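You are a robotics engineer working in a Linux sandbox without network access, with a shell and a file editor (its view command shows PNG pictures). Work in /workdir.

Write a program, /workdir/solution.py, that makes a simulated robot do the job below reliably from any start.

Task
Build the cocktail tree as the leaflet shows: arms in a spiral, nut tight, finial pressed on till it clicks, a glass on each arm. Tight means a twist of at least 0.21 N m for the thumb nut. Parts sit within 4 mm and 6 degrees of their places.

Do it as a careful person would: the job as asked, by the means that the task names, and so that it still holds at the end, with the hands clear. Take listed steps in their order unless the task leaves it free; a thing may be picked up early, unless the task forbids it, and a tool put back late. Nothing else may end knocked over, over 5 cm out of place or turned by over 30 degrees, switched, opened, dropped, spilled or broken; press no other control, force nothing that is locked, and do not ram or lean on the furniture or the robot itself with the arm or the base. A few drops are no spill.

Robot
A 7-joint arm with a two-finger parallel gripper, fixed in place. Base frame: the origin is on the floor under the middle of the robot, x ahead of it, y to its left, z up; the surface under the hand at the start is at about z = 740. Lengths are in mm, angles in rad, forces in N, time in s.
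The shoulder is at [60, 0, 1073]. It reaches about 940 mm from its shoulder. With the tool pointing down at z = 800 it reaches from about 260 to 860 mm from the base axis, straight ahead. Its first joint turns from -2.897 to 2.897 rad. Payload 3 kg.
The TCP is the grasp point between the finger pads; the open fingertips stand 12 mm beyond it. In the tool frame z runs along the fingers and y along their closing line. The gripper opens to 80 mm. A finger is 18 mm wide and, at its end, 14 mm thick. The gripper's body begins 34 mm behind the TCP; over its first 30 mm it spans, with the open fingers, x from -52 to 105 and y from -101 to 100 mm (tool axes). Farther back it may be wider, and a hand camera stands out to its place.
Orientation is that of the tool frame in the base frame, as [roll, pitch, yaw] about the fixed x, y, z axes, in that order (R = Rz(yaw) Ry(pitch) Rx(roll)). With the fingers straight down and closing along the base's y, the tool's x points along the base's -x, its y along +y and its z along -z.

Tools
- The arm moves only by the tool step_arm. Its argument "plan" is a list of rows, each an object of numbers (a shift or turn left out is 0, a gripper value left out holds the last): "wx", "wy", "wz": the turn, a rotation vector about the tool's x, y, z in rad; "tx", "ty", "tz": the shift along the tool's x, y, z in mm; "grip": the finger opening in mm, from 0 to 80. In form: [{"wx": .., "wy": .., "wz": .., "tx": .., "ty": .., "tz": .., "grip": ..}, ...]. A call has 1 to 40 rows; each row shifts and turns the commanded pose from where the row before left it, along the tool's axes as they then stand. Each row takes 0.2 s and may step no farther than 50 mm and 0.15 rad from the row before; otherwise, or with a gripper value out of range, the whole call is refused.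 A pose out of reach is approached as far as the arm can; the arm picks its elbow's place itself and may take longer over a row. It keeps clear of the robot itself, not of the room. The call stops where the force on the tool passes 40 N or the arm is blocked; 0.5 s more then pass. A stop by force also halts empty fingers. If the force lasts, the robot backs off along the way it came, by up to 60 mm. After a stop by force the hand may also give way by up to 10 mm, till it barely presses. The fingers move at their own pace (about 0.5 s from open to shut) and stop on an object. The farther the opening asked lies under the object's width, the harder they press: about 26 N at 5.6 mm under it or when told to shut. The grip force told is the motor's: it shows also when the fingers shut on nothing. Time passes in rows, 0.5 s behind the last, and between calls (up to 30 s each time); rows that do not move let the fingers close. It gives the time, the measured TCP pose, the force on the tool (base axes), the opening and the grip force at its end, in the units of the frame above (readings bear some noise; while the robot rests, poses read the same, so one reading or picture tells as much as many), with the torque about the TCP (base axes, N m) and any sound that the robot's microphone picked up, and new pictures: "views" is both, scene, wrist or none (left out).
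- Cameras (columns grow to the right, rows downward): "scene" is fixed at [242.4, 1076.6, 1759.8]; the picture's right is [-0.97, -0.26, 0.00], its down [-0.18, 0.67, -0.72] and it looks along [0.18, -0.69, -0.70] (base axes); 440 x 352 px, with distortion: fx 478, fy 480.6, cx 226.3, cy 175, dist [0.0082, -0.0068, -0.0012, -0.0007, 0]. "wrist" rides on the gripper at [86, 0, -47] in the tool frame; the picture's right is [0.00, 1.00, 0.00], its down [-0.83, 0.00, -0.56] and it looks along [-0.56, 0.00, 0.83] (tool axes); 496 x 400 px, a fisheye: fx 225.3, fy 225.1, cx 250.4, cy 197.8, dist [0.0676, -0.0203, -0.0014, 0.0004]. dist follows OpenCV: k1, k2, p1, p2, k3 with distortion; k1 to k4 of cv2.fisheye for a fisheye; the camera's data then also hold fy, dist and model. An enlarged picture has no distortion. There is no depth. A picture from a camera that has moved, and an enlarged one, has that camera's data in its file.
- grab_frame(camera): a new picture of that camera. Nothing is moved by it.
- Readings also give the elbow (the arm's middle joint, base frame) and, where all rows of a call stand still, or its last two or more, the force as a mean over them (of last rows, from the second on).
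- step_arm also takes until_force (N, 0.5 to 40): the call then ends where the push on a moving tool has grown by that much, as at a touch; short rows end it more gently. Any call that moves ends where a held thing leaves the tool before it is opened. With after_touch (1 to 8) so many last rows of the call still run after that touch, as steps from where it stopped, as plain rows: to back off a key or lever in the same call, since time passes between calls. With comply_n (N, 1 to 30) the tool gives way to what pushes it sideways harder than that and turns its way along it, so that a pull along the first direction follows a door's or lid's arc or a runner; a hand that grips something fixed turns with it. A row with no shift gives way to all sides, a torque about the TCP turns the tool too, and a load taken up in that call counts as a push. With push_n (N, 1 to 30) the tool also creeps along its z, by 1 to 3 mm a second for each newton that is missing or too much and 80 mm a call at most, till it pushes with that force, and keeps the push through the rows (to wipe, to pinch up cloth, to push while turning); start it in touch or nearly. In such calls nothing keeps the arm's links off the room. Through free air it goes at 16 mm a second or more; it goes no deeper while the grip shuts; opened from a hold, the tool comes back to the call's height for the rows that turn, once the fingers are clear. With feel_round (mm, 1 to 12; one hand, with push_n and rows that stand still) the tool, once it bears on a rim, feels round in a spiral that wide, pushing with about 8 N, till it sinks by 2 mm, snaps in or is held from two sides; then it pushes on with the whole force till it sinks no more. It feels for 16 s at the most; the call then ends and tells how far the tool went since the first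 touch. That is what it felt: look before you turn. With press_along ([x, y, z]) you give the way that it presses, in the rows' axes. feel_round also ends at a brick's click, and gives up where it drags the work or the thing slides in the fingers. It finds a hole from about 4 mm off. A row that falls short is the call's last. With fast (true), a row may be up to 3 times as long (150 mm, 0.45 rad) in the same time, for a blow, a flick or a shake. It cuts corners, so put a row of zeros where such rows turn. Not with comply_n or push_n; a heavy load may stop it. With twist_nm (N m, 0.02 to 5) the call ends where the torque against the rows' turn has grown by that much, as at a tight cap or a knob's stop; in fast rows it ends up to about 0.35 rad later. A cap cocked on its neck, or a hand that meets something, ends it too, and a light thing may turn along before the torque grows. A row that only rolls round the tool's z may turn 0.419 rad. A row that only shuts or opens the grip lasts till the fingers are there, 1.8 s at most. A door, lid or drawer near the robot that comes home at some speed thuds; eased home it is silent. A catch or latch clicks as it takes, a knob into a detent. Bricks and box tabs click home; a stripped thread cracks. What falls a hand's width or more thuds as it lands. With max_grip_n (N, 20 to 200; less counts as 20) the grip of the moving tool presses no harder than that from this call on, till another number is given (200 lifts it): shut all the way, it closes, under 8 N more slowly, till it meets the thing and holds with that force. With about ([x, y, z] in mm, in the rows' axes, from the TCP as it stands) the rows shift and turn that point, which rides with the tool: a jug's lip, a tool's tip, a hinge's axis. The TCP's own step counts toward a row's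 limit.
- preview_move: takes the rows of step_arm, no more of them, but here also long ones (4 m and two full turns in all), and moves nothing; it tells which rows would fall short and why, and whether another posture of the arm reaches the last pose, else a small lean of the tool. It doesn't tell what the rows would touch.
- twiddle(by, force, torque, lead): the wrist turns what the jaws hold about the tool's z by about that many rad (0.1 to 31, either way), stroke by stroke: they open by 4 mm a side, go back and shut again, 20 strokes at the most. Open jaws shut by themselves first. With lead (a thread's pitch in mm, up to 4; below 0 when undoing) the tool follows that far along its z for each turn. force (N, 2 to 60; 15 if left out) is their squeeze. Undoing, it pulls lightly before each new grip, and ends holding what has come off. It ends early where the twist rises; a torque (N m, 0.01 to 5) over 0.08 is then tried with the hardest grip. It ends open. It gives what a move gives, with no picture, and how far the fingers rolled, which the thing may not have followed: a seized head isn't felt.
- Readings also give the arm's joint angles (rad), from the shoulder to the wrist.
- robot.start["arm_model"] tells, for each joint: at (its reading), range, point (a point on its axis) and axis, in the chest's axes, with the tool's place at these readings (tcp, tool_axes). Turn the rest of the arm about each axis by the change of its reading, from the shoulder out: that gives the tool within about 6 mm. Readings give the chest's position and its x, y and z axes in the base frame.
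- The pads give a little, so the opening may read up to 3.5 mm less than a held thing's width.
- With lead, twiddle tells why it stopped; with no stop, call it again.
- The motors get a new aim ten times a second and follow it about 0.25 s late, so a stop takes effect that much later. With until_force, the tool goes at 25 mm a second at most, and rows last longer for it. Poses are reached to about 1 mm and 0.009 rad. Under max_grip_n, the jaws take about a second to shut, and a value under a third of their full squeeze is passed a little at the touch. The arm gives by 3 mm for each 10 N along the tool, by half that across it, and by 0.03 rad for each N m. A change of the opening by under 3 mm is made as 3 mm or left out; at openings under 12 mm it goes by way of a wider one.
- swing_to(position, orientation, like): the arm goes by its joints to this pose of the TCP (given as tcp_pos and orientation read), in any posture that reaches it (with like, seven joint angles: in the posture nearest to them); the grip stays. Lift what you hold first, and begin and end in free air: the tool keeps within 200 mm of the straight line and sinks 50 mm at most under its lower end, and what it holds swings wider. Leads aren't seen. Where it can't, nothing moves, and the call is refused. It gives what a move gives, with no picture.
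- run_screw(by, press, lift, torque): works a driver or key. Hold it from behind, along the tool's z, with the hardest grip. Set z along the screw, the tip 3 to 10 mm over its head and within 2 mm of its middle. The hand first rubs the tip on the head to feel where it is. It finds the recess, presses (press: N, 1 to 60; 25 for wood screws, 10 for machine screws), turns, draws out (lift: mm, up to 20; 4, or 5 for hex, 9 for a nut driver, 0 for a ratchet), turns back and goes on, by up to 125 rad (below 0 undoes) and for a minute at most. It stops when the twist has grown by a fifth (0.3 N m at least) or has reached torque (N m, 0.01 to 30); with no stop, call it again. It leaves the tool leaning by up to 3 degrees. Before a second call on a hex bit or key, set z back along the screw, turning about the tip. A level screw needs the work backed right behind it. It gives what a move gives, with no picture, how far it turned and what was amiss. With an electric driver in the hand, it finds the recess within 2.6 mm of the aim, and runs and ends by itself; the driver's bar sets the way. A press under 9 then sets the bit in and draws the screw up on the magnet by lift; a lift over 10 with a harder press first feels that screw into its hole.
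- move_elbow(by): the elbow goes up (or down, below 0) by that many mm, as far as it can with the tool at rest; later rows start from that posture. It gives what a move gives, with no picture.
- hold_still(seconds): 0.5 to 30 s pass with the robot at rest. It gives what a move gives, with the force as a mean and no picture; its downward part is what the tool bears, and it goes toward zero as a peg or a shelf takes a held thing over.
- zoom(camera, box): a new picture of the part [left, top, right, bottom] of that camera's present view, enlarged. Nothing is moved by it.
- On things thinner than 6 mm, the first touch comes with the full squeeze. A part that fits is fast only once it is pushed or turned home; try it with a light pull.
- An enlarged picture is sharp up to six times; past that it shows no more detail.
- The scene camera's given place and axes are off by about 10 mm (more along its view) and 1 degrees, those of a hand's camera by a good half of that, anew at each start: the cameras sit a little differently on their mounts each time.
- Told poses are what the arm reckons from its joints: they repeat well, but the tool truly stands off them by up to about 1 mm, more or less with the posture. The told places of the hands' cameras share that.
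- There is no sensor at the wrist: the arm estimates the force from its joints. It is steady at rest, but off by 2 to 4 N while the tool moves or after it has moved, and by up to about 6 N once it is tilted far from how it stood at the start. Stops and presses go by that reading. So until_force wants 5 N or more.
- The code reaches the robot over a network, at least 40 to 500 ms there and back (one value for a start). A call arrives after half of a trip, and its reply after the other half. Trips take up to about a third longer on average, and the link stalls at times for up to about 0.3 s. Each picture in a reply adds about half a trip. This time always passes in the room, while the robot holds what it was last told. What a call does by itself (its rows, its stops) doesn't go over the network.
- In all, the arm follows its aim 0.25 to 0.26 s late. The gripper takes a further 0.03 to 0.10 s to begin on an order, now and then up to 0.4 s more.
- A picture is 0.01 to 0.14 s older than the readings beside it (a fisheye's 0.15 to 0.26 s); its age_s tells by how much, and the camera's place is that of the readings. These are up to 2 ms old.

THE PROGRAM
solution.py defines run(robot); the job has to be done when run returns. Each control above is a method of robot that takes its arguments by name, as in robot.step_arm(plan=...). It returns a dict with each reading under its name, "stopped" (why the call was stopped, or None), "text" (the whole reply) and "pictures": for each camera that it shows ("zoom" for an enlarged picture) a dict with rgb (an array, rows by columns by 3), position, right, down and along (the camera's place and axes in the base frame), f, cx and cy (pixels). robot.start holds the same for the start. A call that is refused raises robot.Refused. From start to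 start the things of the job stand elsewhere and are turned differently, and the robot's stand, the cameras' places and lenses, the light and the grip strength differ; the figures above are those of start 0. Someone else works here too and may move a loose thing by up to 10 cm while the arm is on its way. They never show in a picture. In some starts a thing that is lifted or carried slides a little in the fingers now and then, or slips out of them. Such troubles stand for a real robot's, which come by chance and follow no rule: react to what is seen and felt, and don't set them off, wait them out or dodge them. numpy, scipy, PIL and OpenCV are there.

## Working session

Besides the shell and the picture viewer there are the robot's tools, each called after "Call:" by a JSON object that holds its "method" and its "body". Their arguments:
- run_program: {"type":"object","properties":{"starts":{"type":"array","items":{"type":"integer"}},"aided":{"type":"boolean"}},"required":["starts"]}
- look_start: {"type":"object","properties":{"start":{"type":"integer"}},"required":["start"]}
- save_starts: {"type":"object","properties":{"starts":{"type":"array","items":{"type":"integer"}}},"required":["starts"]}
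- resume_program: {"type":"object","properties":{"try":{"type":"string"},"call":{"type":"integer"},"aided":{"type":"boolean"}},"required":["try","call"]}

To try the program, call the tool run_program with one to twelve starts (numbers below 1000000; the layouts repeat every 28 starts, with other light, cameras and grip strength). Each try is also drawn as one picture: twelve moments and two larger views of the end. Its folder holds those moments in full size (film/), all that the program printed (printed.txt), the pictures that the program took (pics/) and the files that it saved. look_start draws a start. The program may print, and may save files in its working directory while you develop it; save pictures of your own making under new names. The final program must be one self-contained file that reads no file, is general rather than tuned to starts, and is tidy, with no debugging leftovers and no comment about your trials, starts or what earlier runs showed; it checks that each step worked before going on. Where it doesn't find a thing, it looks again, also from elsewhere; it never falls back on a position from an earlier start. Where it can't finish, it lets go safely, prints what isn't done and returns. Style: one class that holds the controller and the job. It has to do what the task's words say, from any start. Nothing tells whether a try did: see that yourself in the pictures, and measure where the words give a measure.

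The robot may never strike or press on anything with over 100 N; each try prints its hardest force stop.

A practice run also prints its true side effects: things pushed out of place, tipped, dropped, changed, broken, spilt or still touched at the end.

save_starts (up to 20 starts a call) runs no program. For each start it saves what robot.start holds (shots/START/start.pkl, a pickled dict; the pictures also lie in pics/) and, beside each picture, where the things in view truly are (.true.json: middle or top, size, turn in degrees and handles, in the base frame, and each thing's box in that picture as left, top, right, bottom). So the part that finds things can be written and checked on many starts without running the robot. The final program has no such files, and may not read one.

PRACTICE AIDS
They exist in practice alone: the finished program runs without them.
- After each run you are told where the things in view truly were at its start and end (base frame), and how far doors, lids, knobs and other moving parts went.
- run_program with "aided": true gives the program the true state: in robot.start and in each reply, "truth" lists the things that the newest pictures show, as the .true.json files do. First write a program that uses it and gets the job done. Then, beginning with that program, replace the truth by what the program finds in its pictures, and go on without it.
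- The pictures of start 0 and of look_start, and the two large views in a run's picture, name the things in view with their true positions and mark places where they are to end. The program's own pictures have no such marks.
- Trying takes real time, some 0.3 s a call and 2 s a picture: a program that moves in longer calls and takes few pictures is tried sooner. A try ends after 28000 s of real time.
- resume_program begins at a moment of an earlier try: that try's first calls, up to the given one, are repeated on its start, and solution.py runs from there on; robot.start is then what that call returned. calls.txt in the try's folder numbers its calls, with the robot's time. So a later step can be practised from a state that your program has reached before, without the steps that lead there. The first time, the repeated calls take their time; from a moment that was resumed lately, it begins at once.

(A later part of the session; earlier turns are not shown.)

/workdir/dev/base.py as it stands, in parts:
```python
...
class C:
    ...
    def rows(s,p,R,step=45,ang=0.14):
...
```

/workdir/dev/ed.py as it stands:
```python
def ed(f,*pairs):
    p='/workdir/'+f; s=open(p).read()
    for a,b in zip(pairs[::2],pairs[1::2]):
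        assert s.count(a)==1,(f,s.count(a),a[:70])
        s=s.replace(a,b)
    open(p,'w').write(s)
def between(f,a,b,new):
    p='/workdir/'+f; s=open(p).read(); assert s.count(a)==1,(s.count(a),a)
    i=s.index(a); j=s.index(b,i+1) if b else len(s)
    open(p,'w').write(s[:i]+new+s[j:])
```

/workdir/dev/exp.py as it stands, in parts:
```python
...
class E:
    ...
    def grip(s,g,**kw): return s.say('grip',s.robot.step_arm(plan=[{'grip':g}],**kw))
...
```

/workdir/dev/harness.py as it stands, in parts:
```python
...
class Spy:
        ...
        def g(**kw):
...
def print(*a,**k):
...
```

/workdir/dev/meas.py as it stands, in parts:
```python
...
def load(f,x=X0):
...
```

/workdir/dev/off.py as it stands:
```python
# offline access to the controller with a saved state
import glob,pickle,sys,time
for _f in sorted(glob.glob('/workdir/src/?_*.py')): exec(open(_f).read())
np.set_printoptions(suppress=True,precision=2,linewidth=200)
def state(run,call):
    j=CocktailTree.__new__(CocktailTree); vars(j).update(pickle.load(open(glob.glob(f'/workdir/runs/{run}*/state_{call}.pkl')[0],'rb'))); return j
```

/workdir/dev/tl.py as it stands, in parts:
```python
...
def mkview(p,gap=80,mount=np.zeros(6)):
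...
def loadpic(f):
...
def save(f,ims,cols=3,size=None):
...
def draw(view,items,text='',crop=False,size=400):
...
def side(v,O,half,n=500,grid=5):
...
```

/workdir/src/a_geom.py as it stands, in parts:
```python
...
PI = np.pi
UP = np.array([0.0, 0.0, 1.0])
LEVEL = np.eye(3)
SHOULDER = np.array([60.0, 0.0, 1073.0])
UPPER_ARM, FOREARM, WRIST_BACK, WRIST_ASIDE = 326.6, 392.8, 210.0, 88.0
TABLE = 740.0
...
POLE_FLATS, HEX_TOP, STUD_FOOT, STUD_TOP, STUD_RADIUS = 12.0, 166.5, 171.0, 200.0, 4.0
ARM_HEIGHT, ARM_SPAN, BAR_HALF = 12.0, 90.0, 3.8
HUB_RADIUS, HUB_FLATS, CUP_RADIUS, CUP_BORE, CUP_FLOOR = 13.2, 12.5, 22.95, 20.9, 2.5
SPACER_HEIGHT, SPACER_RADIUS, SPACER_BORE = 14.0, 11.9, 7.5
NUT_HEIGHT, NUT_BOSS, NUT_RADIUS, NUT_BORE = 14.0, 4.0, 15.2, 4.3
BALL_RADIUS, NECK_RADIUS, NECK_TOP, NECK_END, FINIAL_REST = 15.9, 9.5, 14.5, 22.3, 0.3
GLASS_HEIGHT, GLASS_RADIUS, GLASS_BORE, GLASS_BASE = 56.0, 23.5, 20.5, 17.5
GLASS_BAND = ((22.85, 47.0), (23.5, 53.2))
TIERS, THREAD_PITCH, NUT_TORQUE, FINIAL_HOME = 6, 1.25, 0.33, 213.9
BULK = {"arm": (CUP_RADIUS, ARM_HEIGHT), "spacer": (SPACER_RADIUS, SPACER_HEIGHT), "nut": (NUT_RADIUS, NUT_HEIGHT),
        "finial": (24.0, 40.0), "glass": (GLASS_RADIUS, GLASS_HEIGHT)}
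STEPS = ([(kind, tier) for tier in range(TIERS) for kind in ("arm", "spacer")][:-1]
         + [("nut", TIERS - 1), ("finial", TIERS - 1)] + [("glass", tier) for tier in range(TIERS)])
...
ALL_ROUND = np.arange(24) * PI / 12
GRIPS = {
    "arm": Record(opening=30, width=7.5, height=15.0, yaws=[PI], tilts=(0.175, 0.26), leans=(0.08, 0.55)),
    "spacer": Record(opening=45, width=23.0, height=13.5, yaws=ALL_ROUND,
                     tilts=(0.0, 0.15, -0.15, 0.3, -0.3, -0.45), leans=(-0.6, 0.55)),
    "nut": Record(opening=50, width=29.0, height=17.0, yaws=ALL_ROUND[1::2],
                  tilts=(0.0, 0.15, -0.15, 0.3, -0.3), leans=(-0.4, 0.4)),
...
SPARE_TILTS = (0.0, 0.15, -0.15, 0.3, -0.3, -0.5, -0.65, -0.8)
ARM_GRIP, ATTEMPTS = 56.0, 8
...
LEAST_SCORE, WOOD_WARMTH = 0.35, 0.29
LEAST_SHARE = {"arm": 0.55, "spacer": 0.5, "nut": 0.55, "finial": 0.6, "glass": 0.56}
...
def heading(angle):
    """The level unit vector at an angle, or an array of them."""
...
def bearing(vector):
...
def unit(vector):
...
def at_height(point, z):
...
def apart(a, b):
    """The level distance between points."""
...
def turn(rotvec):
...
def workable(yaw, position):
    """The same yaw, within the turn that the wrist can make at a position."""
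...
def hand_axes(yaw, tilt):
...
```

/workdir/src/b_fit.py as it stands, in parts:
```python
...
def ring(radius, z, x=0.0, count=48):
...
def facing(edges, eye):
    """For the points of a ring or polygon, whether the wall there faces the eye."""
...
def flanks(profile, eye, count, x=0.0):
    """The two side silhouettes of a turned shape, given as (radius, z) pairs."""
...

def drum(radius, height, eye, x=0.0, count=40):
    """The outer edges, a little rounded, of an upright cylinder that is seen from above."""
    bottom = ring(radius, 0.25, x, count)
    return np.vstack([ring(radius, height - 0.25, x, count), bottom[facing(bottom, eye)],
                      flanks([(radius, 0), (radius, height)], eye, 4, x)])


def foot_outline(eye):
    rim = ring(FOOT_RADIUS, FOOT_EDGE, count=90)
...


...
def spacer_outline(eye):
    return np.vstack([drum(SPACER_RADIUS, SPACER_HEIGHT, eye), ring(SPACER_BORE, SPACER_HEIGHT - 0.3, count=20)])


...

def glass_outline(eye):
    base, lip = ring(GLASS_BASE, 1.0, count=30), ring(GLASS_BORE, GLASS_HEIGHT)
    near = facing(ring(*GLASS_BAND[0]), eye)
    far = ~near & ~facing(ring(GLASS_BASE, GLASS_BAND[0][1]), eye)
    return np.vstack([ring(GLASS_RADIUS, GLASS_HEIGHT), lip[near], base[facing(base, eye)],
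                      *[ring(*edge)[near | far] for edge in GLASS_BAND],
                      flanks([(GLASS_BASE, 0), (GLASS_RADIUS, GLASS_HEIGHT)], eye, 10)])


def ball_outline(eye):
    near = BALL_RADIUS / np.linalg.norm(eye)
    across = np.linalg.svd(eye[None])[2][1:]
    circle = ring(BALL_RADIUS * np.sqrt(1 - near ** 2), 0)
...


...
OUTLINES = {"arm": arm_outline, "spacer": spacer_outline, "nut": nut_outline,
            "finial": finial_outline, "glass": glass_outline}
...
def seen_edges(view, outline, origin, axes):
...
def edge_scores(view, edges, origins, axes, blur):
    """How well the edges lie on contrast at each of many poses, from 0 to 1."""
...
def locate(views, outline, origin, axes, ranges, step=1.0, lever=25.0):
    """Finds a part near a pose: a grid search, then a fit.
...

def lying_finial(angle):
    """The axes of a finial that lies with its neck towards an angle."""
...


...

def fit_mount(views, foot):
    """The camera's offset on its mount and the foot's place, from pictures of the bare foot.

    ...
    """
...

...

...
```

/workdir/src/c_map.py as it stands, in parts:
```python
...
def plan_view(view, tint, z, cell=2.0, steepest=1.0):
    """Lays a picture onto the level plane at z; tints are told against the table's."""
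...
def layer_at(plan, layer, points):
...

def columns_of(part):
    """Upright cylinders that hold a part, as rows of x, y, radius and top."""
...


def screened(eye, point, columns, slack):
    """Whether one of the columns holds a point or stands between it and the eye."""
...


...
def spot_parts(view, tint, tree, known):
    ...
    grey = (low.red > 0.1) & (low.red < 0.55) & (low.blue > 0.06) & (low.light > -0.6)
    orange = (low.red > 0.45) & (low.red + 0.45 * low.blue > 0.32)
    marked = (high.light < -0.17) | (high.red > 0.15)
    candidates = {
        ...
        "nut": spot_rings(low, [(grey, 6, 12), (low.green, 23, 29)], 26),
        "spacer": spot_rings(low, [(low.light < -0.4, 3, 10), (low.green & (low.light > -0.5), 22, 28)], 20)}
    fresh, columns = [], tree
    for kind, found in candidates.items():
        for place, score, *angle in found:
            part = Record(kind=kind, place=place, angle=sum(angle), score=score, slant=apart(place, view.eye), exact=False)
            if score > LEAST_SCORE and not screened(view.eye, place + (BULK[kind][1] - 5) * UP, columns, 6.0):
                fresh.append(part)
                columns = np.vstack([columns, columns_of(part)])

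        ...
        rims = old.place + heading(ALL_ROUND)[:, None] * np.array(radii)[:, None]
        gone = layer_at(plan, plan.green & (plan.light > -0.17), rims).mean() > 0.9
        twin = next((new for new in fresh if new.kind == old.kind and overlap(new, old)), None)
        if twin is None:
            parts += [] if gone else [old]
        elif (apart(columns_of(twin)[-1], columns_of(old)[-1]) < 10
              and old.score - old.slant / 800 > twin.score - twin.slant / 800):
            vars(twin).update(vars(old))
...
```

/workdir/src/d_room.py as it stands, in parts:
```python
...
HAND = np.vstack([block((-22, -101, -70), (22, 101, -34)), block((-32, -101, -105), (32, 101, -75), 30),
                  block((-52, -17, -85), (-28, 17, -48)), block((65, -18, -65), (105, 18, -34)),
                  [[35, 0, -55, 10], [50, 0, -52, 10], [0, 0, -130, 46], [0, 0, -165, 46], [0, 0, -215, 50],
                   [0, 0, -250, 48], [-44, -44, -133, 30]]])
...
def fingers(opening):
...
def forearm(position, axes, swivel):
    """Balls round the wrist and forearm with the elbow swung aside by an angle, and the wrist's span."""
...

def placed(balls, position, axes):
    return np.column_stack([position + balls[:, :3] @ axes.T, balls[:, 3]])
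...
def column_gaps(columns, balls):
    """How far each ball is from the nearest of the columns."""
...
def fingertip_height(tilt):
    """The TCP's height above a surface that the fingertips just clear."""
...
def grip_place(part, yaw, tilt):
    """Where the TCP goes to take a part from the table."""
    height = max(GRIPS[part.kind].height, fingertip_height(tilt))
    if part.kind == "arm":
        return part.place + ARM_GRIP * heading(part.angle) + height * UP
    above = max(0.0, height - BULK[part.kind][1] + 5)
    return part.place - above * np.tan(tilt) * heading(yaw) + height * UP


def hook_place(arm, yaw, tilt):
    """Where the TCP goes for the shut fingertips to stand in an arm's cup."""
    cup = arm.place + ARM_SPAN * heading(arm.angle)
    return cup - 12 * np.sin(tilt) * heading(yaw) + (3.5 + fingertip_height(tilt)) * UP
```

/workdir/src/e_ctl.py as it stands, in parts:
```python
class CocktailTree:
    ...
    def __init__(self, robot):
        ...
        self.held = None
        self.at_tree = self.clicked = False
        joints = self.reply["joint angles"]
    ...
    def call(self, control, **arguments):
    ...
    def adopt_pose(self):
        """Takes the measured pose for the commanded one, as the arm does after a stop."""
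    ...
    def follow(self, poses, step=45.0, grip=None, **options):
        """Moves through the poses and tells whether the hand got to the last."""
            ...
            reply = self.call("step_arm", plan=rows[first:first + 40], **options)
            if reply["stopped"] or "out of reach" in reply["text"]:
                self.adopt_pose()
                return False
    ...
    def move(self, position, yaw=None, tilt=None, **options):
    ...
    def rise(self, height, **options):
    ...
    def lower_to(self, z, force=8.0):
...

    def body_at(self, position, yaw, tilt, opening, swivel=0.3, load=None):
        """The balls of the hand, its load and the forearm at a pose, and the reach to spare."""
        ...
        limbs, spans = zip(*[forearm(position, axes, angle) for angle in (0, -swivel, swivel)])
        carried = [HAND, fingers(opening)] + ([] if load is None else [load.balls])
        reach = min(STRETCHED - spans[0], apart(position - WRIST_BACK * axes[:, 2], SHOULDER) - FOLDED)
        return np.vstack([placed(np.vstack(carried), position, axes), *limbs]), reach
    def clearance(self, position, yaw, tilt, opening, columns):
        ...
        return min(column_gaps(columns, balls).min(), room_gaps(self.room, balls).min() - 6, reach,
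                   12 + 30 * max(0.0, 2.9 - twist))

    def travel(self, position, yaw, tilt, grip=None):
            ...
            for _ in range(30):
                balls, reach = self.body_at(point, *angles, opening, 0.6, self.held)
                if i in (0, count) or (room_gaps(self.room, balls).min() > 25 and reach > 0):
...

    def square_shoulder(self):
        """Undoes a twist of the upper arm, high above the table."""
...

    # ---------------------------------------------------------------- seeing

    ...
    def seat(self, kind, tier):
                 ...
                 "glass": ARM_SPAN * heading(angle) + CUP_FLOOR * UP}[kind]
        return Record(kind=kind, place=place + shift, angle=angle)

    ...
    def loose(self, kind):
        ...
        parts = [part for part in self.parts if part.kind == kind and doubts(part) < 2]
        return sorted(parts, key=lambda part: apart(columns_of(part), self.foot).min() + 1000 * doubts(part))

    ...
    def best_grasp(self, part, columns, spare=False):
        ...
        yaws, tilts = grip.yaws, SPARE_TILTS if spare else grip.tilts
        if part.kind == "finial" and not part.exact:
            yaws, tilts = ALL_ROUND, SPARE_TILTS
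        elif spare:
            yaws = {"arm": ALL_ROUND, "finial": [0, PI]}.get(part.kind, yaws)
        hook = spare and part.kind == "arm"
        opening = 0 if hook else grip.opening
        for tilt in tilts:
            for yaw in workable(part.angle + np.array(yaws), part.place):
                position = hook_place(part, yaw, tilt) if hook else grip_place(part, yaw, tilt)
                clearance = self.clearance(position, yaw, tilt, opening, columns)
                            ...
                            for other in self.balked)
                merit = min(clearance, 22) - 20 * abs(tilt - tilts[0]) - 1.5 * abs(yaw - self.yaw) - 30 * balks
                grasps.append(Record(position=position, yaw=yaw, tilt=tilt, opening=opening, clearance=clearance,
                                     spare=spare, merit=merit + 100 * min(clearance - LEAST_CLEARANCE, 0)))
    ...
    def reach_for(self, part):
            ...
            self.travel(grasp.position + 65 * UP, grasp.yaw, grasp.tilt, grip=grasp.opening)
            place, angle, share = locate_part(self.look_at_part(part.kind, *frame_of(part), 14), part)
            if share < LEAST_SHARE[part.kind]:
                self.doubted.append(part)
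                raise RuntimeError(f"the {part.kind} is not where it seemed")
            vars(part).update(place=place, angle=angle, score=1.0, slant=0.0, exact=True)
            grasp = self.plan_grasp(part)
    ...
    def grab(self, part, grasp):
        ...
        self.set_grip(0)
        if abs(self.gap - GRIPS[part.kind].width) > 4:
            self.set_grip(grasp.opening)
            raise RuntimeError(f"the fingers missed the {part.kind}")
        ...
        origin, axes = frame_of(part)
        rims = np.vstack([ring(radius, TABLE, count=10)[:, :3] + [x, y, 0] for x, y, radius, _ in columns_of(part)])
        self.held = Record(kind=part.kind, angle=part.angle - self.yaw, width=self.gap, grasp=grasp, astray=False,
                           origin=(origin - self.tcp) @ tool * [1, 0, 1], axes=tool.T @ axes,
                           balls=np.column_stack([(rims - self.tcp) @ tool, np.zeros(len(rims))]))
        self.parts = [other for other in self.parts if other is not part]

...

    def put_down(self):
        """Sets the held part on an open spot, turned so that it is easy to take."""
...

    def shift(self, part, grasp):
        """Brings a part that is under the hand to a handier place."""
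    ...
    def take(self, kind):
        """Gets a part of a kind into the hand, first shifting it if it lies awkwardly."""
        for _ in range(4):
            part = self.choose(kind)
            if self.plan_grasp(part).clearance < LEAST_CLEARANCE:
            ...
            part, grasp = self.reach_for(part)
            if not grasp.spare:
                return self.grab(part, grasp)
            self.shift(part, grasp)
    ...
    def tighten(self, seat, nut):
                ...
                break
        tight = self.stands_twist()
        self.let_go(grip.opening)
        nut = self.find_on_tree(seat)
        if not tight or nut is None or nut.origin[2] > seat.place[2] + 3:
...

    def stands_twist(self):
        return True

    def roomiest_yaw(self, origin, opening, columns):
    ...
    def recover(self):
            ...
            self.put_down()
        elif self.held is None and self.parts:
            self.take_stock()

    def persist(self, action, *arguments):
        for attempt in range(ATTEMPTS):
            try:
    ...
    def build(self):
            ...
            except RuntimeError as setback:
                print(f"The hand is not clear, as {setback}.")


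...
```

```bash
cd /workdir; cat > dev/fk.py <<'E'
exec(open('/workdir/dev/off.py').read())
S=pickle.load(open('/workdir/shots/0/start.pkl','rb')); M=S['arm_model']
JO=M['joints'] if 'joints' in M else None
def fk(q):
    R=np.eye(3); t=np.zeros(3); pts=[]
    for j,a in zip(JO,q):
        p=np.array(j['point']); ax=np.array(j['axis']); pts.append((R@p+t,R@ax))
        r=turn(ax*(a-j['at'])); t=R@(p-r@p)+t; R=R@r
    c=np.array([0,0,1073.]); A=np.array(M['tool_axes']).T
    return R@np.array(M['tcp'])+t+c,R@A,[(p+c,a) for p,a in pts]
E
cat > /tmp/a.py <<'E'
exec(open('/workdir/dev/fk.py').read())
p,A,_=fk([j['at'] for j in JO]); print(p,A)
rng=np.random.default_rng(0); rows=[]
while len(rows)<3000:
    q=[0,rng.uniform(-.6,1.4),0,rng.uniform(.8,2.9),rng.uniform(-1.7,1.7),rng.uniform(0.02,1.6),0]
    p,A,pts=fk(q)
    if not(750<p[2]<1060 and A[2,2]<-.6 and apart(p,SHOULDER)>250): continue
    tool=A[:,2]; a5=pts[4][1]*np.sign(pts[4][1]@(pts[4][0]-pts[3][0]))
    out=heading(bearing(p-WRIST_BACK*tool-SHOULDER))
    balls,span=forearm(p,A,0); d=balls[0,:3]-balls[-1,:3]
    # simple in-plane measure
    fl=p-WRIST_BACK*tool-SHOULDER; pitch=PI-np.arctan2(tool@out,-tool[2]); inw=-out*np.cos(PI-pitch)-UP*np.sin(PI-pitch)
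    w=fl+WRIST_ASIDE*inw; sp=np.linalg.norm(w)
    fore=np.arccos(w[2]/sp)+np.arccos(np.clip((sp**2+FOREARM**2-UPPER_ARM**2)/(2*sp*FOREARM),-1,1))+.212
    rows.append((q[5]*np.cos(q[4]),q[4],q[5],pitch-fore,sp,apart(p,SHOULDER),p[2],PI-pitch))
r=np.array(rows); e=r[:,3]-r[:,0]
for lo,hi in((0,.3),(.3,.8),(.8,1.3),(1.3,1.7)):
    m=(abs(r[:,1])>=lo)&(abs(r[:,1])<hi)&(r[:,0]<.4); print(lo,hi,m.sum(),e[m].mean().round(2),e[m].std().round(2),np.percentile(r[m,3],[0,10,50]))
def bend(rad,z,lean):
    tool=np.array([np.sin(lean),0,-np.cos(lean)]); w=np.array([rad,0,z-1073.])-WRIST_BACK*tool+WRIST_ASIDE*np.array([-np.cos(lean),0,-np.sin(lean)]); sp=np.linalg.norm(w)
    return PI-lean-np.arccos(w[2]/sp)-np.arccos(np.clip((sp**2+FOREARM**2-UPPER_ARM**2)/(2*sp*FOREARM),-1,1))-.212
for z in(757,786,900,950):
  for lean in(0,.175,.3,.6,.8): print(z,lean,np.array([bend(x,z,lean) for x in range(300,900,75)]))
E
python3 /tmp/a.py
```

```text
Traceback (most recent call last):
  File "/tmp/a.py", line 2, in <module>
    p,A,_=fk([j['at'] for j in JO]); print(p,A)
                               ^^
TypeError: 'NoneType' object is not iterable
```

```bash
cd /workdir; python3 -c "
import pickle;M=pickle.load(open('/workdir/shots/0/start.pkl','rb'))['arm_model'];print(str(M)[:1500])"
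```

```text
{'at': [0.11362, -0.15464, -0.24155, 2.29371, -0.04346, 1.00095, -0.10018], 'range': [[-2.86234, 2.86234], [-1.72788, 1.72788], [-2.86234, 2.86234], [0.10472, 3.03687], [-2.86234, 2.86234], [-0.57596, 3.12414], [-3.64774, 2.07694]], 'point': [[60.0, 0.0, 0.0], [60.0, 0.0, 0.0], [11.6, -5.5, 312.2], [92.5, -16.2, 324.6], [457.7, -57.0, 186.0], [457.7, -57.0, 186.0], [545.0, -65.8, 78.8]], 'axis': [[0.0, 0.0, 1.0], [-0.1133, 0.9936, 0.0], [-0.1531, -0.0175, 0.9881], [0.1248, 0.9915, 0.0369], [0.8364, -0.0851, -0.5414], [0.1015, 0.9948, 0.0003], [-0.0023, 0.0005, -1.0]], 'slides': [False, False, False, False, False, False, False], 'tcp': [544.8, -65.8, -21.2], 'tool_axes': [[-1.0, 0.0014, 0.0023], [0.0014, 1.0, 0.0005], [-0.0023, 0.0005, -1.0]]}
```

```bash
cd /workdir; sed -i "s/^JO=.*/JO=[dict(at=a,point=p,axis=x) for a,p,x in zip(M['at'],M['point'],M['axis'])]/" dev/fk.py; python3 /tmp/a.py
```

```text
[ 544.8  -65.8 1051.8] [[-1.  0. -0.]
 [ 0.  1.  0.]
 [ 0.  0. -1.]]
0 0.3 165 0.0 0.01 [0.02 0.08 0.23]
0.3 0.8 261 -0.02 0.02 [-0.04  0.03  0.19]
0.8 1.3 507 -0.03 0.05 [-0.13 -0.03  0.15]
1.3 1.7 380 -0.12 0.06 [-0.29 -0.21 -0.1 ]
757 0 [-0.08  0.06  0.2   0.34  0.48  0.65  0.86  1.22]
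757 0.175 [-0.41 -0.24 -0.08  0.06  0.21  0.37  0.56  0.88]
757 0.3 [-0.67 -0.46 -0.29 -0.14  0.01  0.17  0.35  0.61]
757 0.6 [-1.28 -1.02 -0.81 -0.63 -0.46 -0.3  -0.12  0.1 ]
757 0.8 [-1.63 -1.36 -1.14 -0.94 -0.76 -0.59 -0.41 -0.19]
786 0 [0.03 0.15 0.27 0.39 0.53 0.69 0.89 1.25]
786 0.175 [-0.29 -0.15 -0.01  0.12  0.25  0.4   0.59  0.89]
786 0.3 [-0.55 -0.37 -0.22 -0.08  0.06  0.21  0.38  0.63]
786 0.6 [-1.2  -0.94 -0.75 -0.58 -0.42 -0.26 -0.09  0.12]
786 0.8 [-1.59 -1.31 -1.09 -0.9  -0.73 -0.56 -0.38 -0.17]
900 0 [0.55 0.53 0.57 0.64 0.74 0.87 1.05 1.41]
900 0.175 [0.32 0.28 0.32 0.38 0.48 0.6  0.75 1.01]
900 0.3 [0.13 0.08 0.12 0.19 0.28 0.4  0.54 0.75]
900 0.6 [-0.52 -0.48 -0.4  -0.3  -0.2  -0.08  0.07  0.24]
900 0.8 [-1.11 -0.92 -0.78 -0.65 -0.52 -0.39 -0.24 -0.07]
950 0 [0.77 0.71 0.71 0.76 0.85 0.97 1.14 1.48]
950 0.175 [0.58 0.48 0.47 0.51 0.59 0.69 0.84 1.1 ]
950 0.3 [0.43 0.3  0.29 0.32 0.4  0.5  0.63 0.84]
950 0.6 [-0.04 -0.21 -0.21 -0.16 -0.08  0.02  0.15  0.31]
950 0.8 [-0.59 -0.64 -0.59 -0.5  -0.4  -0.29 -0.16  0.  ]
```

```bash
cd /workdir; cp -r src dev/src_021; cat > /tmp/e.py <<'E'
exec(open('/workdir/dev/ed.py').read())
ed('src/a_geom.py',
'UPPER_ARM, FOREARM, WRIST_BACK, WRIST_ASIDE = 326.6, 392.8, 210.0, 88.0',
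'UPPER_ARM, FOREARM, FOREARM_KINK, WRIST_BACK, WRIST_ASIDE = 326.6, 392.8, 0.212, 210.0, 88.0',
'BALL_RADIUS, NECK_RADIUS, NECK_TOP, NECK_END, FINIAL_REST = 15.9, 9.5, 14.5, 22.3, 0.3',
'BALL_RADIUS, NECK_RADIUS, NECK_TOP, NECK_END = 15.9, 9.5, 14.5, 22.3',
'TIERS, THREAD_PITCH, NUT_TORQUE, FINIAL_HOME = 6, 1.25, 0.33, 213.9',
'TIERS, THREAD_PITCH, NUT_TIGHT, NUT_TORQUE, FINIAL_HOME = 6, 1.25, 0.21, 0.33, 213.9',
'''STEPS = ([(kind''','''# Parts on their side: the angle from upright, the point of their axis by which they are
# taken, that point's height above the table, and the hand's tilts at which they are righted.
LYING = {"finial": Record(tip=1.27, along=0.0, height=BALL_RADIUS),
         "glass": Record(tip=1.46, along=44.0, height=22.3, tilts=(-0.9,)),
         "spacer": Record(tip=PI / 2, along=7.0, height=SPACER_RADIUS, tilts=(-0.7, -0.55)),
         "nut": Record(tip=PI / 2, along=9.0, height=14.7, tilts=(-0.7, -0.55))}
STEPS = ([(kind''')
between('src/b_fit.py','def glass_outline','def ball_outline','''def glass_outline(eye):
    """The far side of a glass shows only to an eye that looks in at its mouth."""
    rim, base = ring(GLASS_RADIUS, GLASS_HEIGHT), ring(GLASS_BASE, 1.0, count=30)
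    inside = eye[2] - GLASS_HEIGHT > 0.2 * np.hypot(eye[0], eye[1])
    near = facing(ring(*GLASS_BAND[0]), eye)
    far = ~facing(ring(GLASS_BASE, GLASS_BAND[0][1]), eye) & inside
    return np.vstack([rim[near | inside], ring(GLASS_BORE, GLASS_HEIGHT)[near & inside], base[facing(base, eye)],
                      *[ring(*edge)[near | far] for edge in GLASS_BAND],
                      flanks([(GLASS_BASE, 0), (GLASS_RADIUS, GLASS_HEIGHT)], eye, 10 if inside else 16)])


''')
between('src/b_fit.py','def drum','def foot_outline','''def drum(radius, height, eye, x=0.0, count=40):
    """The outer edges, a little rounded, of an upright cylinder."""
    top, bottom = ring(radius, height - 0.25, x, count), ring(radius, 0.25, x, count)
    return np.vstack([top[facing(top, eye) | (eye[2] > height)], bottom[facing(bottom, eye) | (eye[2] < 0)],
                      flanks([(radius, 0), (radius, height)], eye, 4, x)])


''')
ed('src/b_fit.py','''    return np.vstack([drum(SPACER_RADIUS, SPACER_HEIGHT, eye), ring(SPACER_BORE, SPACER_HEIGHT - 0.3, count=20)])
''','''    bores = [ring(SPACER_BORE, SPACER_HEIGHT - 0.3, count=20)] * int(eye[2] > 2 * SPACER_HEIGHT)
    return np.vstack([drum(SPACER_RADIUS, SPACER_HEIGHT, eye), *bores])
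''')
between('src/b_fit.py','def lying_finial','def fit_mount','''def lying_frame(kind, place, angle):
    """The origin and axes of a part that lies on its side with its foot towards an angle."""
    lying = LYING[kind]
    axes = turn(angle * UP) @ turn([0, -lying.tip, 0])
    return place + lying.height * UP - lying.along * axes[:, 2], axes


def frame_of(part):
    """The origin and axes of a part's outline."""
    if part.tipped or part.kind == "finial":
        return lying_frame(part.kind, part.place, part.angle)
    return part.place, turn(part.angle * UP)


def locate_lying(view, kind, place, slack):
    """Fits a part on its side, turned any way, within slack of a place."""
    step, lying = max(1.0, slack / 7), LYING[kind]
    origins = []
    for angle in ALL_ROUND:
        origin, axes = lying_frame(kind, place, angle)
        shifts = np.mgrid[-slack:slack + 0.1:step, -slack:slack + 0.1:step, :1].reshape(3, -1).T
        edges = seen_edges(view, OUTLINES[kind], origin, axes)
        if len(edges) >= 4:
            scores = edge_scores(view, edges, origin + shifts, np.tile(axes, (len(shifts), 1, 1)), 0.5 * step)
            origins.append((scores.max(), origin + shifts[scores.argmax()], axes))
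    ranges = [0.4, step, step, 0.2, 0.04, 0]
    fits = [locate([view], OUTLINES[kind], origin, axes, ranges, 1.0, 18 + lying.along)
            for _, origin, axes in sorted(origins, key=lambda item: -item[0])[:8]]
    fit = max(fits, key=lambda fit: fit.share, default=Record(origin=place, axes=LEVEL, share=0.0))
    return Record(place=at_height(fit.origin + lying.along * fit.axes[:, 2], TABLE), angle=bearing(-fit.axes[:, 2]),
                  tipped=kind != "finial", share=fit.share)


def locate_part(view, part):
    """Fits the outline of a loose part near its known place, upright or on its side."""
    if part.kind == "finial":
        ball = locate([view], ball_outline, frame_of(part)[0], LEVEL, [12, 12, 0.5, 0, 0, 0], 1.5)
        return locate_lying(view, "finial", at_height(ball.origin, TABLE), 0.0)
    spin, lever = {"arm": (0.12, 60), "nut": (0.27, 15)}.get(part.kind, (0, 25))
    fit = locate([view], OUTLINES[part.kind], part.place, turn(part.angle * UP), [10, 10, 0.5, 0, 0, spin], 1.6, lever)
    upright = Record(place=at_height(fit.origin, TABLE), angle=bearing(fit.axes[:, 0]), tipped=False, share=fit.share)
    if part.kind == "arm" or (fit.share > 0.68 and not part.tipped):
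        return upright
    lying = locate_lying(view, part.kind, part.place, BULK[part.kind][0])
    return lying if lying.share > upright.share + 0.05 * (not part.tipped) else upright


''')
between('src/c_map.py','def columns_of','def screened','''def new_part(kind, place, angle=0.0, **facts):
    """A part's record: score and slant tell how well it was spotted, exact that its outline was fitted."""
    return Record(**{"kind": kind, "place": place, "angle": angle, "tipped": False,
                     "score": 1.0, "slant": 0.0, "exact": False, **facts})


def columns_of(part):
    """Upright cylinders that hold a part, as rows of x, y, radius and top."""
    radius, height = BULK[part.kind]
    steps = [(0, radius)]
    if part.kind == "arm":
        steps = [(0, HUB_RADIUS), (20, 6), (30, 6), (40, 6), (50, 6), (60, 6), (ARM_SPAN, CUP_RADIUS)]
    elif part.tipped:
        steps, height = [(0, radius + 3), (height / 2, radius)] if part.exact else [(0, height)], 2 * radius
    return np.array([[*(part.place + along * heading(part.angle))[:2], width, part.place[2] + height]
                     for along, width in steps])


''')
ed('src/c_map.py',
'''def new_part''','''def orange_cells(plan):
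    return (plan.red > 0.45) & (plan.red + 0.45 * plan.blue > 0.32)


def spot_bands(plan):
    """Places, with a score, of orange patches on the open table that are as large as a glass's band."""
    labels, count = ndimage.label(ndimage.binary_closing(orange_cells(plan), iterations=2))
    found = []
    for label in range(1, count + 1):
        points = plan.points[labels == label]
        place = at_height(points.mean(0), TABLE)
        if len(points) * plan.cell ** 2 > 120 and 16 < apart(points, place).max() < 36:
            found.append((place, 0.5 * layer_at(plan, plan.green, place + ring(48, 0)[:, :3]).mean() ** 0.5))
    return found


def new_part''',
'''    orange = (low.red > 0.45) & (low.red + 0.45 * low.blue > 0.32)
''','''    middle = plan_view(view, tint, TABLE + GLASS_RADIUS + 8)
    orange = orange_cells(low)
''',
'''(low.light > -0.5), 22, 28)], 20)}''','''(low.light > -0.5), 22, 28)], 20),
        "tipped glass": spot_bands(middle)}''',
'''    for kind, found in candidates.items():
        for place, score, *angle in found:
            part = Record(kind=kind, place=place, angle=sum(angle), score=score, slant=apart(place, view.eye), exact=False)
            if score > LEAST_SCORE and not screened(view.eye, place + (BULK[kind][1] - 5) * UP, columns, 6.0):
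''','''    for name, found in candidates.items():
        for place, score, *angle in found:
            part = new_part(name.split()[-1], place, *angle, tipped="tipped" in name, score=score, slant=apart(place, view.eye))
            top = GLASS_RADIUS + 8 if part.tipped else BULK[part.kind][1] - 5
            if score > LEAST_SCORE and not screened(view.eye, place + top * UP, columns, 6.0):
''',
'''        gone = layer_at(plan, plan.green & (plan.light > -0.17), rims).mean() > 0.9
''','''        gone = layer_at(plan, plan.green & (plan.light > -0.17), rims).mean() > 0.9
        if old.tipped and old.kind == "glass":
            gone = layer_at(middle, middle.seen & ~orange_cells(middle), rims).all()
''',
'''        elif (apart(columns_of(twin)[-1], columns_of(old)[-1]) < 10
''','''        elif (apart(columns_of(twin)[-1], columns_of(old)[-1]) < 10 + 35 * twin.tipped
''')
ed('src/d_room.py','''def placed(''','''def wrist_bend(position, axes):
    """The angle by which the hand hangs down from the line of the forearm."""
    flange = position - WRIST_BACK * axes[:, 2] - SHOULDER
    out = heading(bearing(flange))
    lean = np.arctan2(axes[:, 2] @ out, -axes[2, 2])
    wrist = flange - WRIST_ASIDE * (np.cos(lean) * out + np.sin(lean) * UP)
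    span = np.linalg.norm(wrist)
    cosine = np.clip((span ** 2 + FOREARM ** 2 - UPPER_ARM ** 2) / (2 * span * FOREARM), -1, 1)
    return PI - lean - np.arccos(wrist[2] / span) - np.arccos(cosine) - FOREARM_KINK


def rims_of(kind):
    """Points round both ends of a part, in the frame of its outline."""
    radius, height = BULK[kind]
    ends = {"arm": [(HUB_RADIUS, 0), (CUP_RADIUS, 0, ARM_SPAN)], "glass": [(GLASS_BASE, 0), (GLASS_RADIUS, GLASS_HEIGHT)],
            "finial": [(BALL_RADIUS, 0), (NECK_RADIUS, -NECK_END)]}.get(kind, [(radius, 0), (radius, height)])
    return np.vstack([ring(*end, count=12)[:, :3] for end in ends])


def placed(''',
'''    height = max(GRIPS[part.kind].height, fingertip_height(tilt))
    if part.kind == "arm":
        return part.place + ARM_GRIP * heading(part.angle) + height * UP
    above = max(0.0, height - BULK[part.kind][1] + 5)
    return''','''    height = max(LYING[part.kind].height + 3 if part.tipped else GRIPS[part.kind].height, fingertip_height(tilt))
    if part.kind == "arm":
        return part.place + ARM_GRIP * heading(part.angle) + height * UP
    above = max(0.0, height - (LYING[part.kind].height if part.tipped else BULK[part.kind][1] - 5))
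    return''')

f='src/e_ctl.py'
ed(f,'''        carried = [HAND, fingers(opening)] + ([] if load is None else [load.balls])
''','''        carried = [HAND, fingers(opening)] + ([self.load()] if loaded and self.held is not None else [])
''','swivel=0.3, load=None):','swivel=0.3, loaded=False):',
'opening, 0.6, self.held)','opening, 0.6, True)',
'''    def body_at(''','''    def load(self):
        """The held part as balls in the tool frame."""
        points = self.held.origin + rims_of(self.held.kind) @ self.held.axes.T
        return np.column_stack([points, np.zeros(len(points))])

    def body_at(''',
'''                   12 + 30 * max(0.0, 2.9 - twist))''','''                   12 + 30 * max(0.0, 2.9 - twist), 18 + 40 * wrist_bend(position, hand_axes(yaw, tilt)))''',
'''            if reply["stopped"] or "out of reach" in reply["text"]:
''','''            self.fell_short = "out of reach" in reply["text"]
            if reply["stopped"] or self.fell_short:
''','self.at_tree = self.clicked = False','self.at_tree = self.clicked = self.fell_short = False',
'return Record(kind=kind, place=place + shift, angle=angle)','return new_part(kind, place + shift, angle)',
'self.foot).min() + 1000 * doubts(part))','self.foot).min() + 1000 * (doubts(part) + part.tipped))',
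'''        if part.kind == "finial" and not part.exact:
            yaws, tilts = ALL_ROUND, SPARE_TILTS
        elif spare:
            yaws = {"arm": ALL_ROUND, "finial": [0, PI]}.get(part.kind, yaws)
        hook = spare and part.kind == "arm"
        opening = 0 if hook else grip.opening
''','''        if (part.tipped or part.kind == "finial") and not part.exact:
            yaws, tilts = ALL_ROUND, SPARE_TILTS
        elif part.tipped:
            yaws, tilts = ([0, PI], tilts) if spare else ([PI], LYING[part.kind].tilts)
        elif spare:
            yaws = ALL_ROUND
        hook = spare and part.kind == "arm"
        opening = 0 if hook else grip.opening + 6 * (spare and part.kind == "finial")
''',
'''                merit = min(clearance, 22) - 20 * abs(tilt - tilts[0]) - 1.5 * abs(yaw - self.yaw) - 30 * balks
''','''                askew = part.kind == "finial" and part.exact and abs(np.sin(yaw - part.angle)) > 0.3
                merit = min(clearance, 22) - 20 * abs(tilt - tilts[0]) - 1.5 * abs(yaw - self.yaw) - 30 * balks - 15 * askew
''',
'''            place, angle, share = locate_part(self.look_at_part(part.kind, *frame_of(part), 14), part)
            if share < LEAST_SHARE[part.kind]:
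''','''            fit = locate_part(self.look_at_part(part.kind, *frame_of(part), 14 + 26 * part.tipped), part)
            if fit.share < LEAST_SHARE[part.kind]:
''','vars(part).update(place=place, angle=angle, score=1.0, slant=0.0, exact=True)',
'vars(part).update(vars(new_part(part.kind, fit.place, fit.angle, tipped=fit.tipped, exact=True)))',
'''        if abs(self.gap - GRIPS[part.kind].width) > 4:
''','''        if not -4 < self.gap - GRIPS[part.kind].width < (12 if grasp.spare else 4):
''',
'''        rims = np.vstack([ring(radius, TABLE, count=10)[:, :3] + [x, y, 0] for x, y, radius, _ in columns_of(part)])
        self.held = Record(kind=part.kind, angle=part.angle - self.yaw, width=self.gap, grasp=grasp, astray=False,
                           origin=(origin - self.tcp) @ tool * [1, 0, 1], axes=tool.T @ axes,
                           balls=np.column_stack([(rims - self.tcp) @ tool, np.zeros(len(rims))]))
''','''        self.held = Record(kind=part.kind, angle=part.angle - self.yaw, width=min(self.gap, GRIPS[part.kind].width + 1),
                           grasp=grasp, tipped=part.tipped and grasp.spare, astray=part.tipped or grasp.spare,
                           origin=(origin - self.tcp) @ tool * [1, 0, 1], axes=tool.T @ axes)
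''',
'''            if not grasp.spare:
                return self.grab''','''            if not grasp.spare and not part.tipped:
                return self.grab''',
'for _ in range(4):\n            part = self.choose','for _ in range(5):\n            part = self.choose')
between(f,'    def square_shoulder','    # ---------------------------------------------------------------- seeing','''    def unwind(self):
        """Undoes a twist of the upper arm or the wrist, high above the table."""
        joints = self.reply["joint angles"]
        if abs(joints[2]) < 0.8 and abs(joints[4]) < 2.0 and not self.fell_short:
            return
        azimuth = bearing(self.aim - SHOULDER)
        position = at_height(SHOULDER + np.clip(apart(self.aim, SHOULDER), 420, 520) * heading(azimuth), TABLE + 310)
        yaw = np.clip(self.yaw, azimuth - 1.5, azimuth + 3.0)
        try:
            self.travel(position, yaw, 0.0)
        except RuntimeError:
            if not self.fell_short or self.aim[2] < TABLE + 150:
                raise
        self.fell_short = False
        orientation = Rotation.from_matrix(hand_axes(yaw, 0.0)).as_euler("xyz")
        try:
            self.call("swing_to", position=position.tolist(), orientation=orientation.tolist(),
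                      like=np.array([azimuth, 0.0, 0.0, 2.3, 0.0, 0.9, azimuth - yaw]).tolist())
        except self.robot.Refused:
            return
        self.yaw = yaw
        self.adopt_pose()
        self.check_hold()

''')
s=open('/workdir/'+f).read().replace('square_shoulder','unwind'); open('/workdir/'+f,'w').write(s)
between(f,'    def put_down','    def shift(','''    def resting_pose(self, spot, yaw):
        """The hand pose that has the held part on the table: as it lay, or as upright as the camera allows."""
        held = self.held
        upright = np.clip(self.holding_pose(spot, yaw)[2], -0.9, 0.9)
        for tilt in np.arange(held.grasp.tilt if held.tipped or held.kind == "finial" else upright, -1.0, -0.03):
            axes = hand_axes(yaw, tilt)
            height = max(fingertip_height(tilt), -placed(self.load(), 0, axes)[:, 2].min() - 1)
            if tilt < 0 or placed(HAND, height * UP, axes)[:, 2].min() > 7:
                break
        shift = 0 if held.tipped else axes @ held.origin
        return at_height(spot - shift, TABLE + height), yaw, tilt

    def put_down(self):
        """Sets the held part on an open spot, turned so that it is easy to take."""
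        held, columns = self.held, self.obstacles()
        last = max(i for i, step in enumerate(STEPS) if step[0] == held.kind)
        crowded = np.vstack([columns, self.tree(STEPS[:last])])
        options = []
        for spot, aside in product(self.open_spots(self.aim)[:100], (1.0, -1.0, 0.0, 2.0, -2.0)):
            part = new_part(held.kind, spot, bearing(SHOULDER - spot) + aside, tipped=held.tipped, score=0.9, exact=True)
            pose = self.resting_pose(spot, workable(part.angle - held.angle, spot))
            clearance = self.clearance(*pose, held.grasp.opening, columns)
            options.append((min(clearance, self.best_grasp(part, crowded).clearance), part, pose))
            if options[-1][0] > 18:
                break
        _, part, (position, yaw, tilt) = max(options, key=lambda option: option[0])
        self.travel(position + 45 * UP, yaw, tilt)
        self.lower_to(position[2], 6.0)
        self.release(held.grasp.opening)
        self.rise(70)
        self.parts.append(part)

    def drag(self, arm, grasp):
        """Hooks the shut fingers into an arm's cup and draws it towards an open spot, standing up on the way."""
        self.parts = [other for other in self.parts if other is not arm]
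        columns, cup = self.obstacles(), arm.place + ARM_SPAN * heading(arm.angle)
        options = []
        for spot, ease in product(self.open_spots(cup)[:40], (1.0, 0.5, 0.0)):
            shift = (spot - cup) * min(1.0, 170 / apart(spot, cup))
            way = [(cup + share * shift, grasp.tilt * (1 - share * ease)) for share in np.linspace(0.2, 1, 5)]
            poses = [(hook_place(point, grasp.yaw, tilt), grasp.yaw, tilt) for point, tilt in way]
            track = np.array([[*point, 30.0] for point in np.linspace(cup, cup + shift, 10)])
            clearances = [self.clearance(*pose, 0, columns) for pose in poses]
            options.append((min(column_gaps(columns, track).min(), 20, *clearances) + 0.1 * min(clearances[-1], 22), shift, poses))
        _, shift, poses = max(options, key=lambda option: option[0])
        self.descend(grasp)
        offset = self.aim - grasp.position
        self.follow([(position + offset, *angles) for position, *angles in poses], step=12.0, until_force=15)
        self.move(self.aim - 5 * unit(shift))
        self.rise(160)
        self.take_stock()

''')
ed(f,'position = hook_place(part, yaw, tilt) if hook else grip_place(part, yaw, tilt)',
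'position = hook_place(part.place + ARM_SPAN * heading(part.angle), yaw, tilt) if hook else grip_place(part, yaw, tilt)',
'''        tight = self.stands_twist()
        self.let_go(grip.opening)
''','''        self.move(at_height(self.aim, seat.place[2] + grip.height))
        tight = any(self.twist_stood() >= NUT_TIGHT for _ in range(3))
        self.let_go(grip.opening)
''','''    def stands_twist(self):
        return True
''','''    def twist_stood(self):
        """The twist that the nut stands under the hardest grip, told against the open hand's readings."""
        def torque():
            self.follow([(self.aim, self.yaw - 0.025, 0.0)] * 4)
            return self.reply["moment"][2]

        self.set_grip(GRIPS["nut"].opening)
        free = np.mean([torque() for _ in range(3)])
        self.set_grip(0)
        return np.mean([torque() for _ in range(6)]) - free
''',
'''        elif self.held is None and self.parts:
            self.take_stock()
''','''        elif self.held is None and self.parts:
            self.take_stock()
        if self.fell_short:
            self.unwind()
''')
ed('src/d_room.py','''def hook_place(arm, yaw, tilt):
    """Where the TCP goes for the shut fingertips to stand in an arm's cup."""
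    cup = arm.place + ARM_SPAN * heading(arm.angle)
''','''def hook_place(cup, yaw, tilt):
    """Where the TCP goes for the shut fingertips to stand in an arm's cup."""
''')
E
python3 /tmp/e.py && python3 dev/mk.py final && python3 -m pyflakes solution.py; grep -n "def recover" -A22 src/e_ctl.py
```

```text
759:    def recover(self):
760-        """Draws the hand up and out of a setback, and looks at the table."""
761-        self.adopt_pose()
762-        if self.foot is None:
763-            return
764-        load = 0.0 if self.held is None else self.aim[2] - self.held_frame()[0][2] + 10
765-        clear = STUD_TOP + 45 + load if apart(self.aim, self.foot) < 130 else 180
766-        self.rise(max(0.0, TABLE + clear - self.aim[2]))
767-        self.check_hold()
768-        if self.held is not None and self.held.astray:
769-            self.at_tree = False
770-            self.put_down()
771-        elif self.held is None and self.parts:
772-            self.take_stock()
773-        if self.fell_short:
774-            self.unwind()
775-
776-    def persist(self, action, *arguments):
777-        for attempt in range(ATTEMPTS):
778-            try:
779-                if attempt:
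780-                    self.recover()
781-                return action(*arguments)
python3.13: No module named pyflakes
```

```bash
cd /workdir; cat > /tmp/e.py <<'E'
exec(open('/workdir/dev/ed.py').read())
f='src/e_ctl.py'
between(f,'    def recover','    def persist','''    def recover(self):
        """Draws the hand up and out of a setback, and looks at the table."""
        self.adopt_pose()
        if self.foot is None:
            return
        stuck = self.fell_short
        load = 0.0 if self.held is None else self.aim[2] - self.held_frame()[0][2] + 10
        clear = TABLE + (STUD_TOP + 45 + load if apart(self.aim, self.foot) < 130 else 180)
        self.rise(max(0.0, clear - self.aim[2]))
        self.check_hold()
        if stuck and self.aim[2] > clear - 25:
            self.unwind(True)
        if self.held is not None and self.held.astray:
            self.at_tree = False
            self.put_down()
        elif self.held is None and self.parts:
            self.take_stock()

''')
ed(f,'def unwind(self):','def unwind(self, stuck=False):','< 2.0 and not self.fell_short:','< 2.0 and not stuck:',
'''        self.fell_short = False
        orientation''','''        orientation''',
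'''                print(f"The hand is not clear, as {setback}.")
''','''                print(f"The hand could not draw back, as {setback}.")
                if self.held is not None:
                    self.lower_to(TABLE + fingertip_height(self.tilt))
                    self.let_go(self.held.grasp.opening)
''')
E
python3 /tmp/e.py; cat > dev/rp.py <<'E'
# replay helpers: pictures of a run by call number
exec(open('/workdir/dev/tl.py').read())
import re
def pics(run):
    d=glob.glob(f'/workdir/runs/{run}')[0]; calls=[l.split() for l in open(d+'/calls.txt')]
    out={}
    for name,kind in(('zoom','zoom'),('grab_frame','wrist')):
        ns=[int(c[0]) for c in calls if c[-1]==name]
        fs=sorted(f[:-5] for f in glob.glob(d+f'/pics/*_{kind}.json') if not f.endswith('true.json') and not os.path.basename(f).startswith('000'))
        if len(ns)!=len(fs): print('mismatch',run,name,len(ns),len(fs))
        out.update(zip(ns,fs))
    return out
def fits(run):
    gap=80
    for l in open(glob.glob(f'/workdir/runs/{run}')[0]+'/log.txt'):
        m=re.search(r' g([\d.]+) e',l)
        if m: gap=float(m[1])
        m=re.match(r'\s+fit (\d+) (\w+) (\S+) share (\S+) at \[(.*?)\] d\[(.*?)\] w\[(.*?)\]',l)
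        if m: yield Record(n=int(m[1]),kind=m[2],fn=m[3],share=float(m[4]),at=np.array(m[5].split(),float),d=np.array(m[6].split(),float),w=np.array(m[7].split(),float),gap=gap)
def mount_of(run): return pickle.load(open(sorted(glob.glob(f'/workdir/runs/{run}/state_*.pkl'),key=lambda f:int(f.split('_')[-1][:-4]))[-1],'rb'))['mount']
E
cat > /tmp/a.py <<'E'
exec(open('/workdir/dev/rp.py').read())
ims=[]
for s in (2,3,6,7,8,9,11,12):
    run=f'021_start{s}'; P=pics(run); mt=mount_of(run); seen=set(); out=[]
    for f in fits(run):
        if f.kind=='glass' and f.fn=='look_in_hand' and f.n not in seen:
            seen.add(f.n); v=mkview(loadpic(P[f.n]),f.gap,mt)
            yaw=bearing(v.tool[:,1])-PI/2; A=turn(yaw*UP); o=v.tcp-46*UP
            r=locate([v],glass_outline,o,A,[3,0.8,6,0.02,0.12,0],1.2,20)
            out.append(f'{f.share:.2f}>{r.share:.2f}{np.round((r.origin-o)@A,1)}')
            if s==2: ims.append(draw(v,[(glass_outline,r.origin,r.axes)],f'{f.n} {r.share:.2f}',size=300))
    print(s,np.round(mt[:3]),' '.join(out))
save('/workdir/v/a.png',ims[:8],4)
E
python3 /tmp/a.py
```

```text
2 [-1. -3.  9.] 0.42>0.75[-1.  -0.9  0.9] 0.57>0.83[-0.1 -0.1  0.6] 0.52>0.82[-1.4 -0.6  0.9] 0.51>0.74[ 1.1 -0.8  0.7] 0.56>0.79[ 0.5 -0.1  0.9] 0.55>0.90[ 0.1 -0.3  1.4] 0.49>0.93[-0.7 -0.3  0.7] 0.70>0.85[-0.9  0.   1.3] 0.66>0.84[-0.2  0.   1.5] 0.57>0.86[-0.3 -0.4  0.9]
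3 [10.  7.  2.] 0.77>0.78[-0.1  0.4  0.9] 0.81>0.81[0.3 0.4 2. ] 0.72>0.87[-1.2  0.1  0.6] 0.75>0.93[-0.8  0.3  1.2] 0.72>0.92[-1.6  0.2  1.2] 0.72>0.87[-0.   0.1  0.5]
6 [ 4.  0. -4.] 0.67>0.84[-0.1 -0.2  1. ] 0.62>0.88[-0.4 -0.3  0.7] 0.67>0.84[-1.8  0.5  0.5] 0.66>0.93[-1.7  0.1  0.9] 0.69>0.87[-0.7  0.3  0.4] 0.69>0.90[-0.2  0.1  1.6]
7 [-6. -0. -0.] 0.79>0.79[-1.2 -0.6  1.4] 0.66>0.80[-0.3 -0.1  0.6] 0.65>0.90[-0.6 -0.1  1.6] 0.60>0.89[-0.3 -0.4  1.5] 0.70>0.89[ 0.1 -0.2  1.5] 0.65>0.82[0.3 0.1 1.4]
8 [-6.  2. -9.] 0.69>0.86[-0.3 -0.3  0.6] 0.71>0.86[ 0.1 -0.3  1.3] 0.71>0.90[0.1 0.1 1.6] 0.70>0.88[-0.4 -0.4  0.9] 0.74>0.87[-0.3 -0.1  0.2] 0.72>0.87[ 0.2 -0.4  1.2]
9 [4. 4. 3.] 0.76>0.75[-1.4 -0.2  0.7] 0.65>0.83[-0.1 -0.2  0.7] 0.57>0.84[-0.8 -0.5  0.9] 0.66>0.91[-0.5 -0.4  1.2] 0.70>0.86[-0.6 -0.1  1.5] 0.67>0.92[0.8 0.1 1.2]
11 [ 5. -5. -4.] 0.66>0.87[ 0.4 -0.3  0.6] 0.70>0.92[0. 0. 1.] 0.66>0.89[-1.3 -0.3  1.6] 0.69>0.95[-1.  -0.2  1. ] 0.69>0.93[-0.7  0.1  1.4] 0.66>0.92[-0.4 -0.3  1.3]
12 [-0. -1. -1.] 0.67>0.83[-0.2 -0.3  0.6] 0.69>0.86[-0.2  0.2  0.7] 0.64>0.89[-0.4  0.2  0.6] 0.58>0.89[-1.1 -0.5  0.1] 0.67>0.86[-1.  -0.1  0.5] 0.65>0.82[-0.1 -0.   0.8]
```

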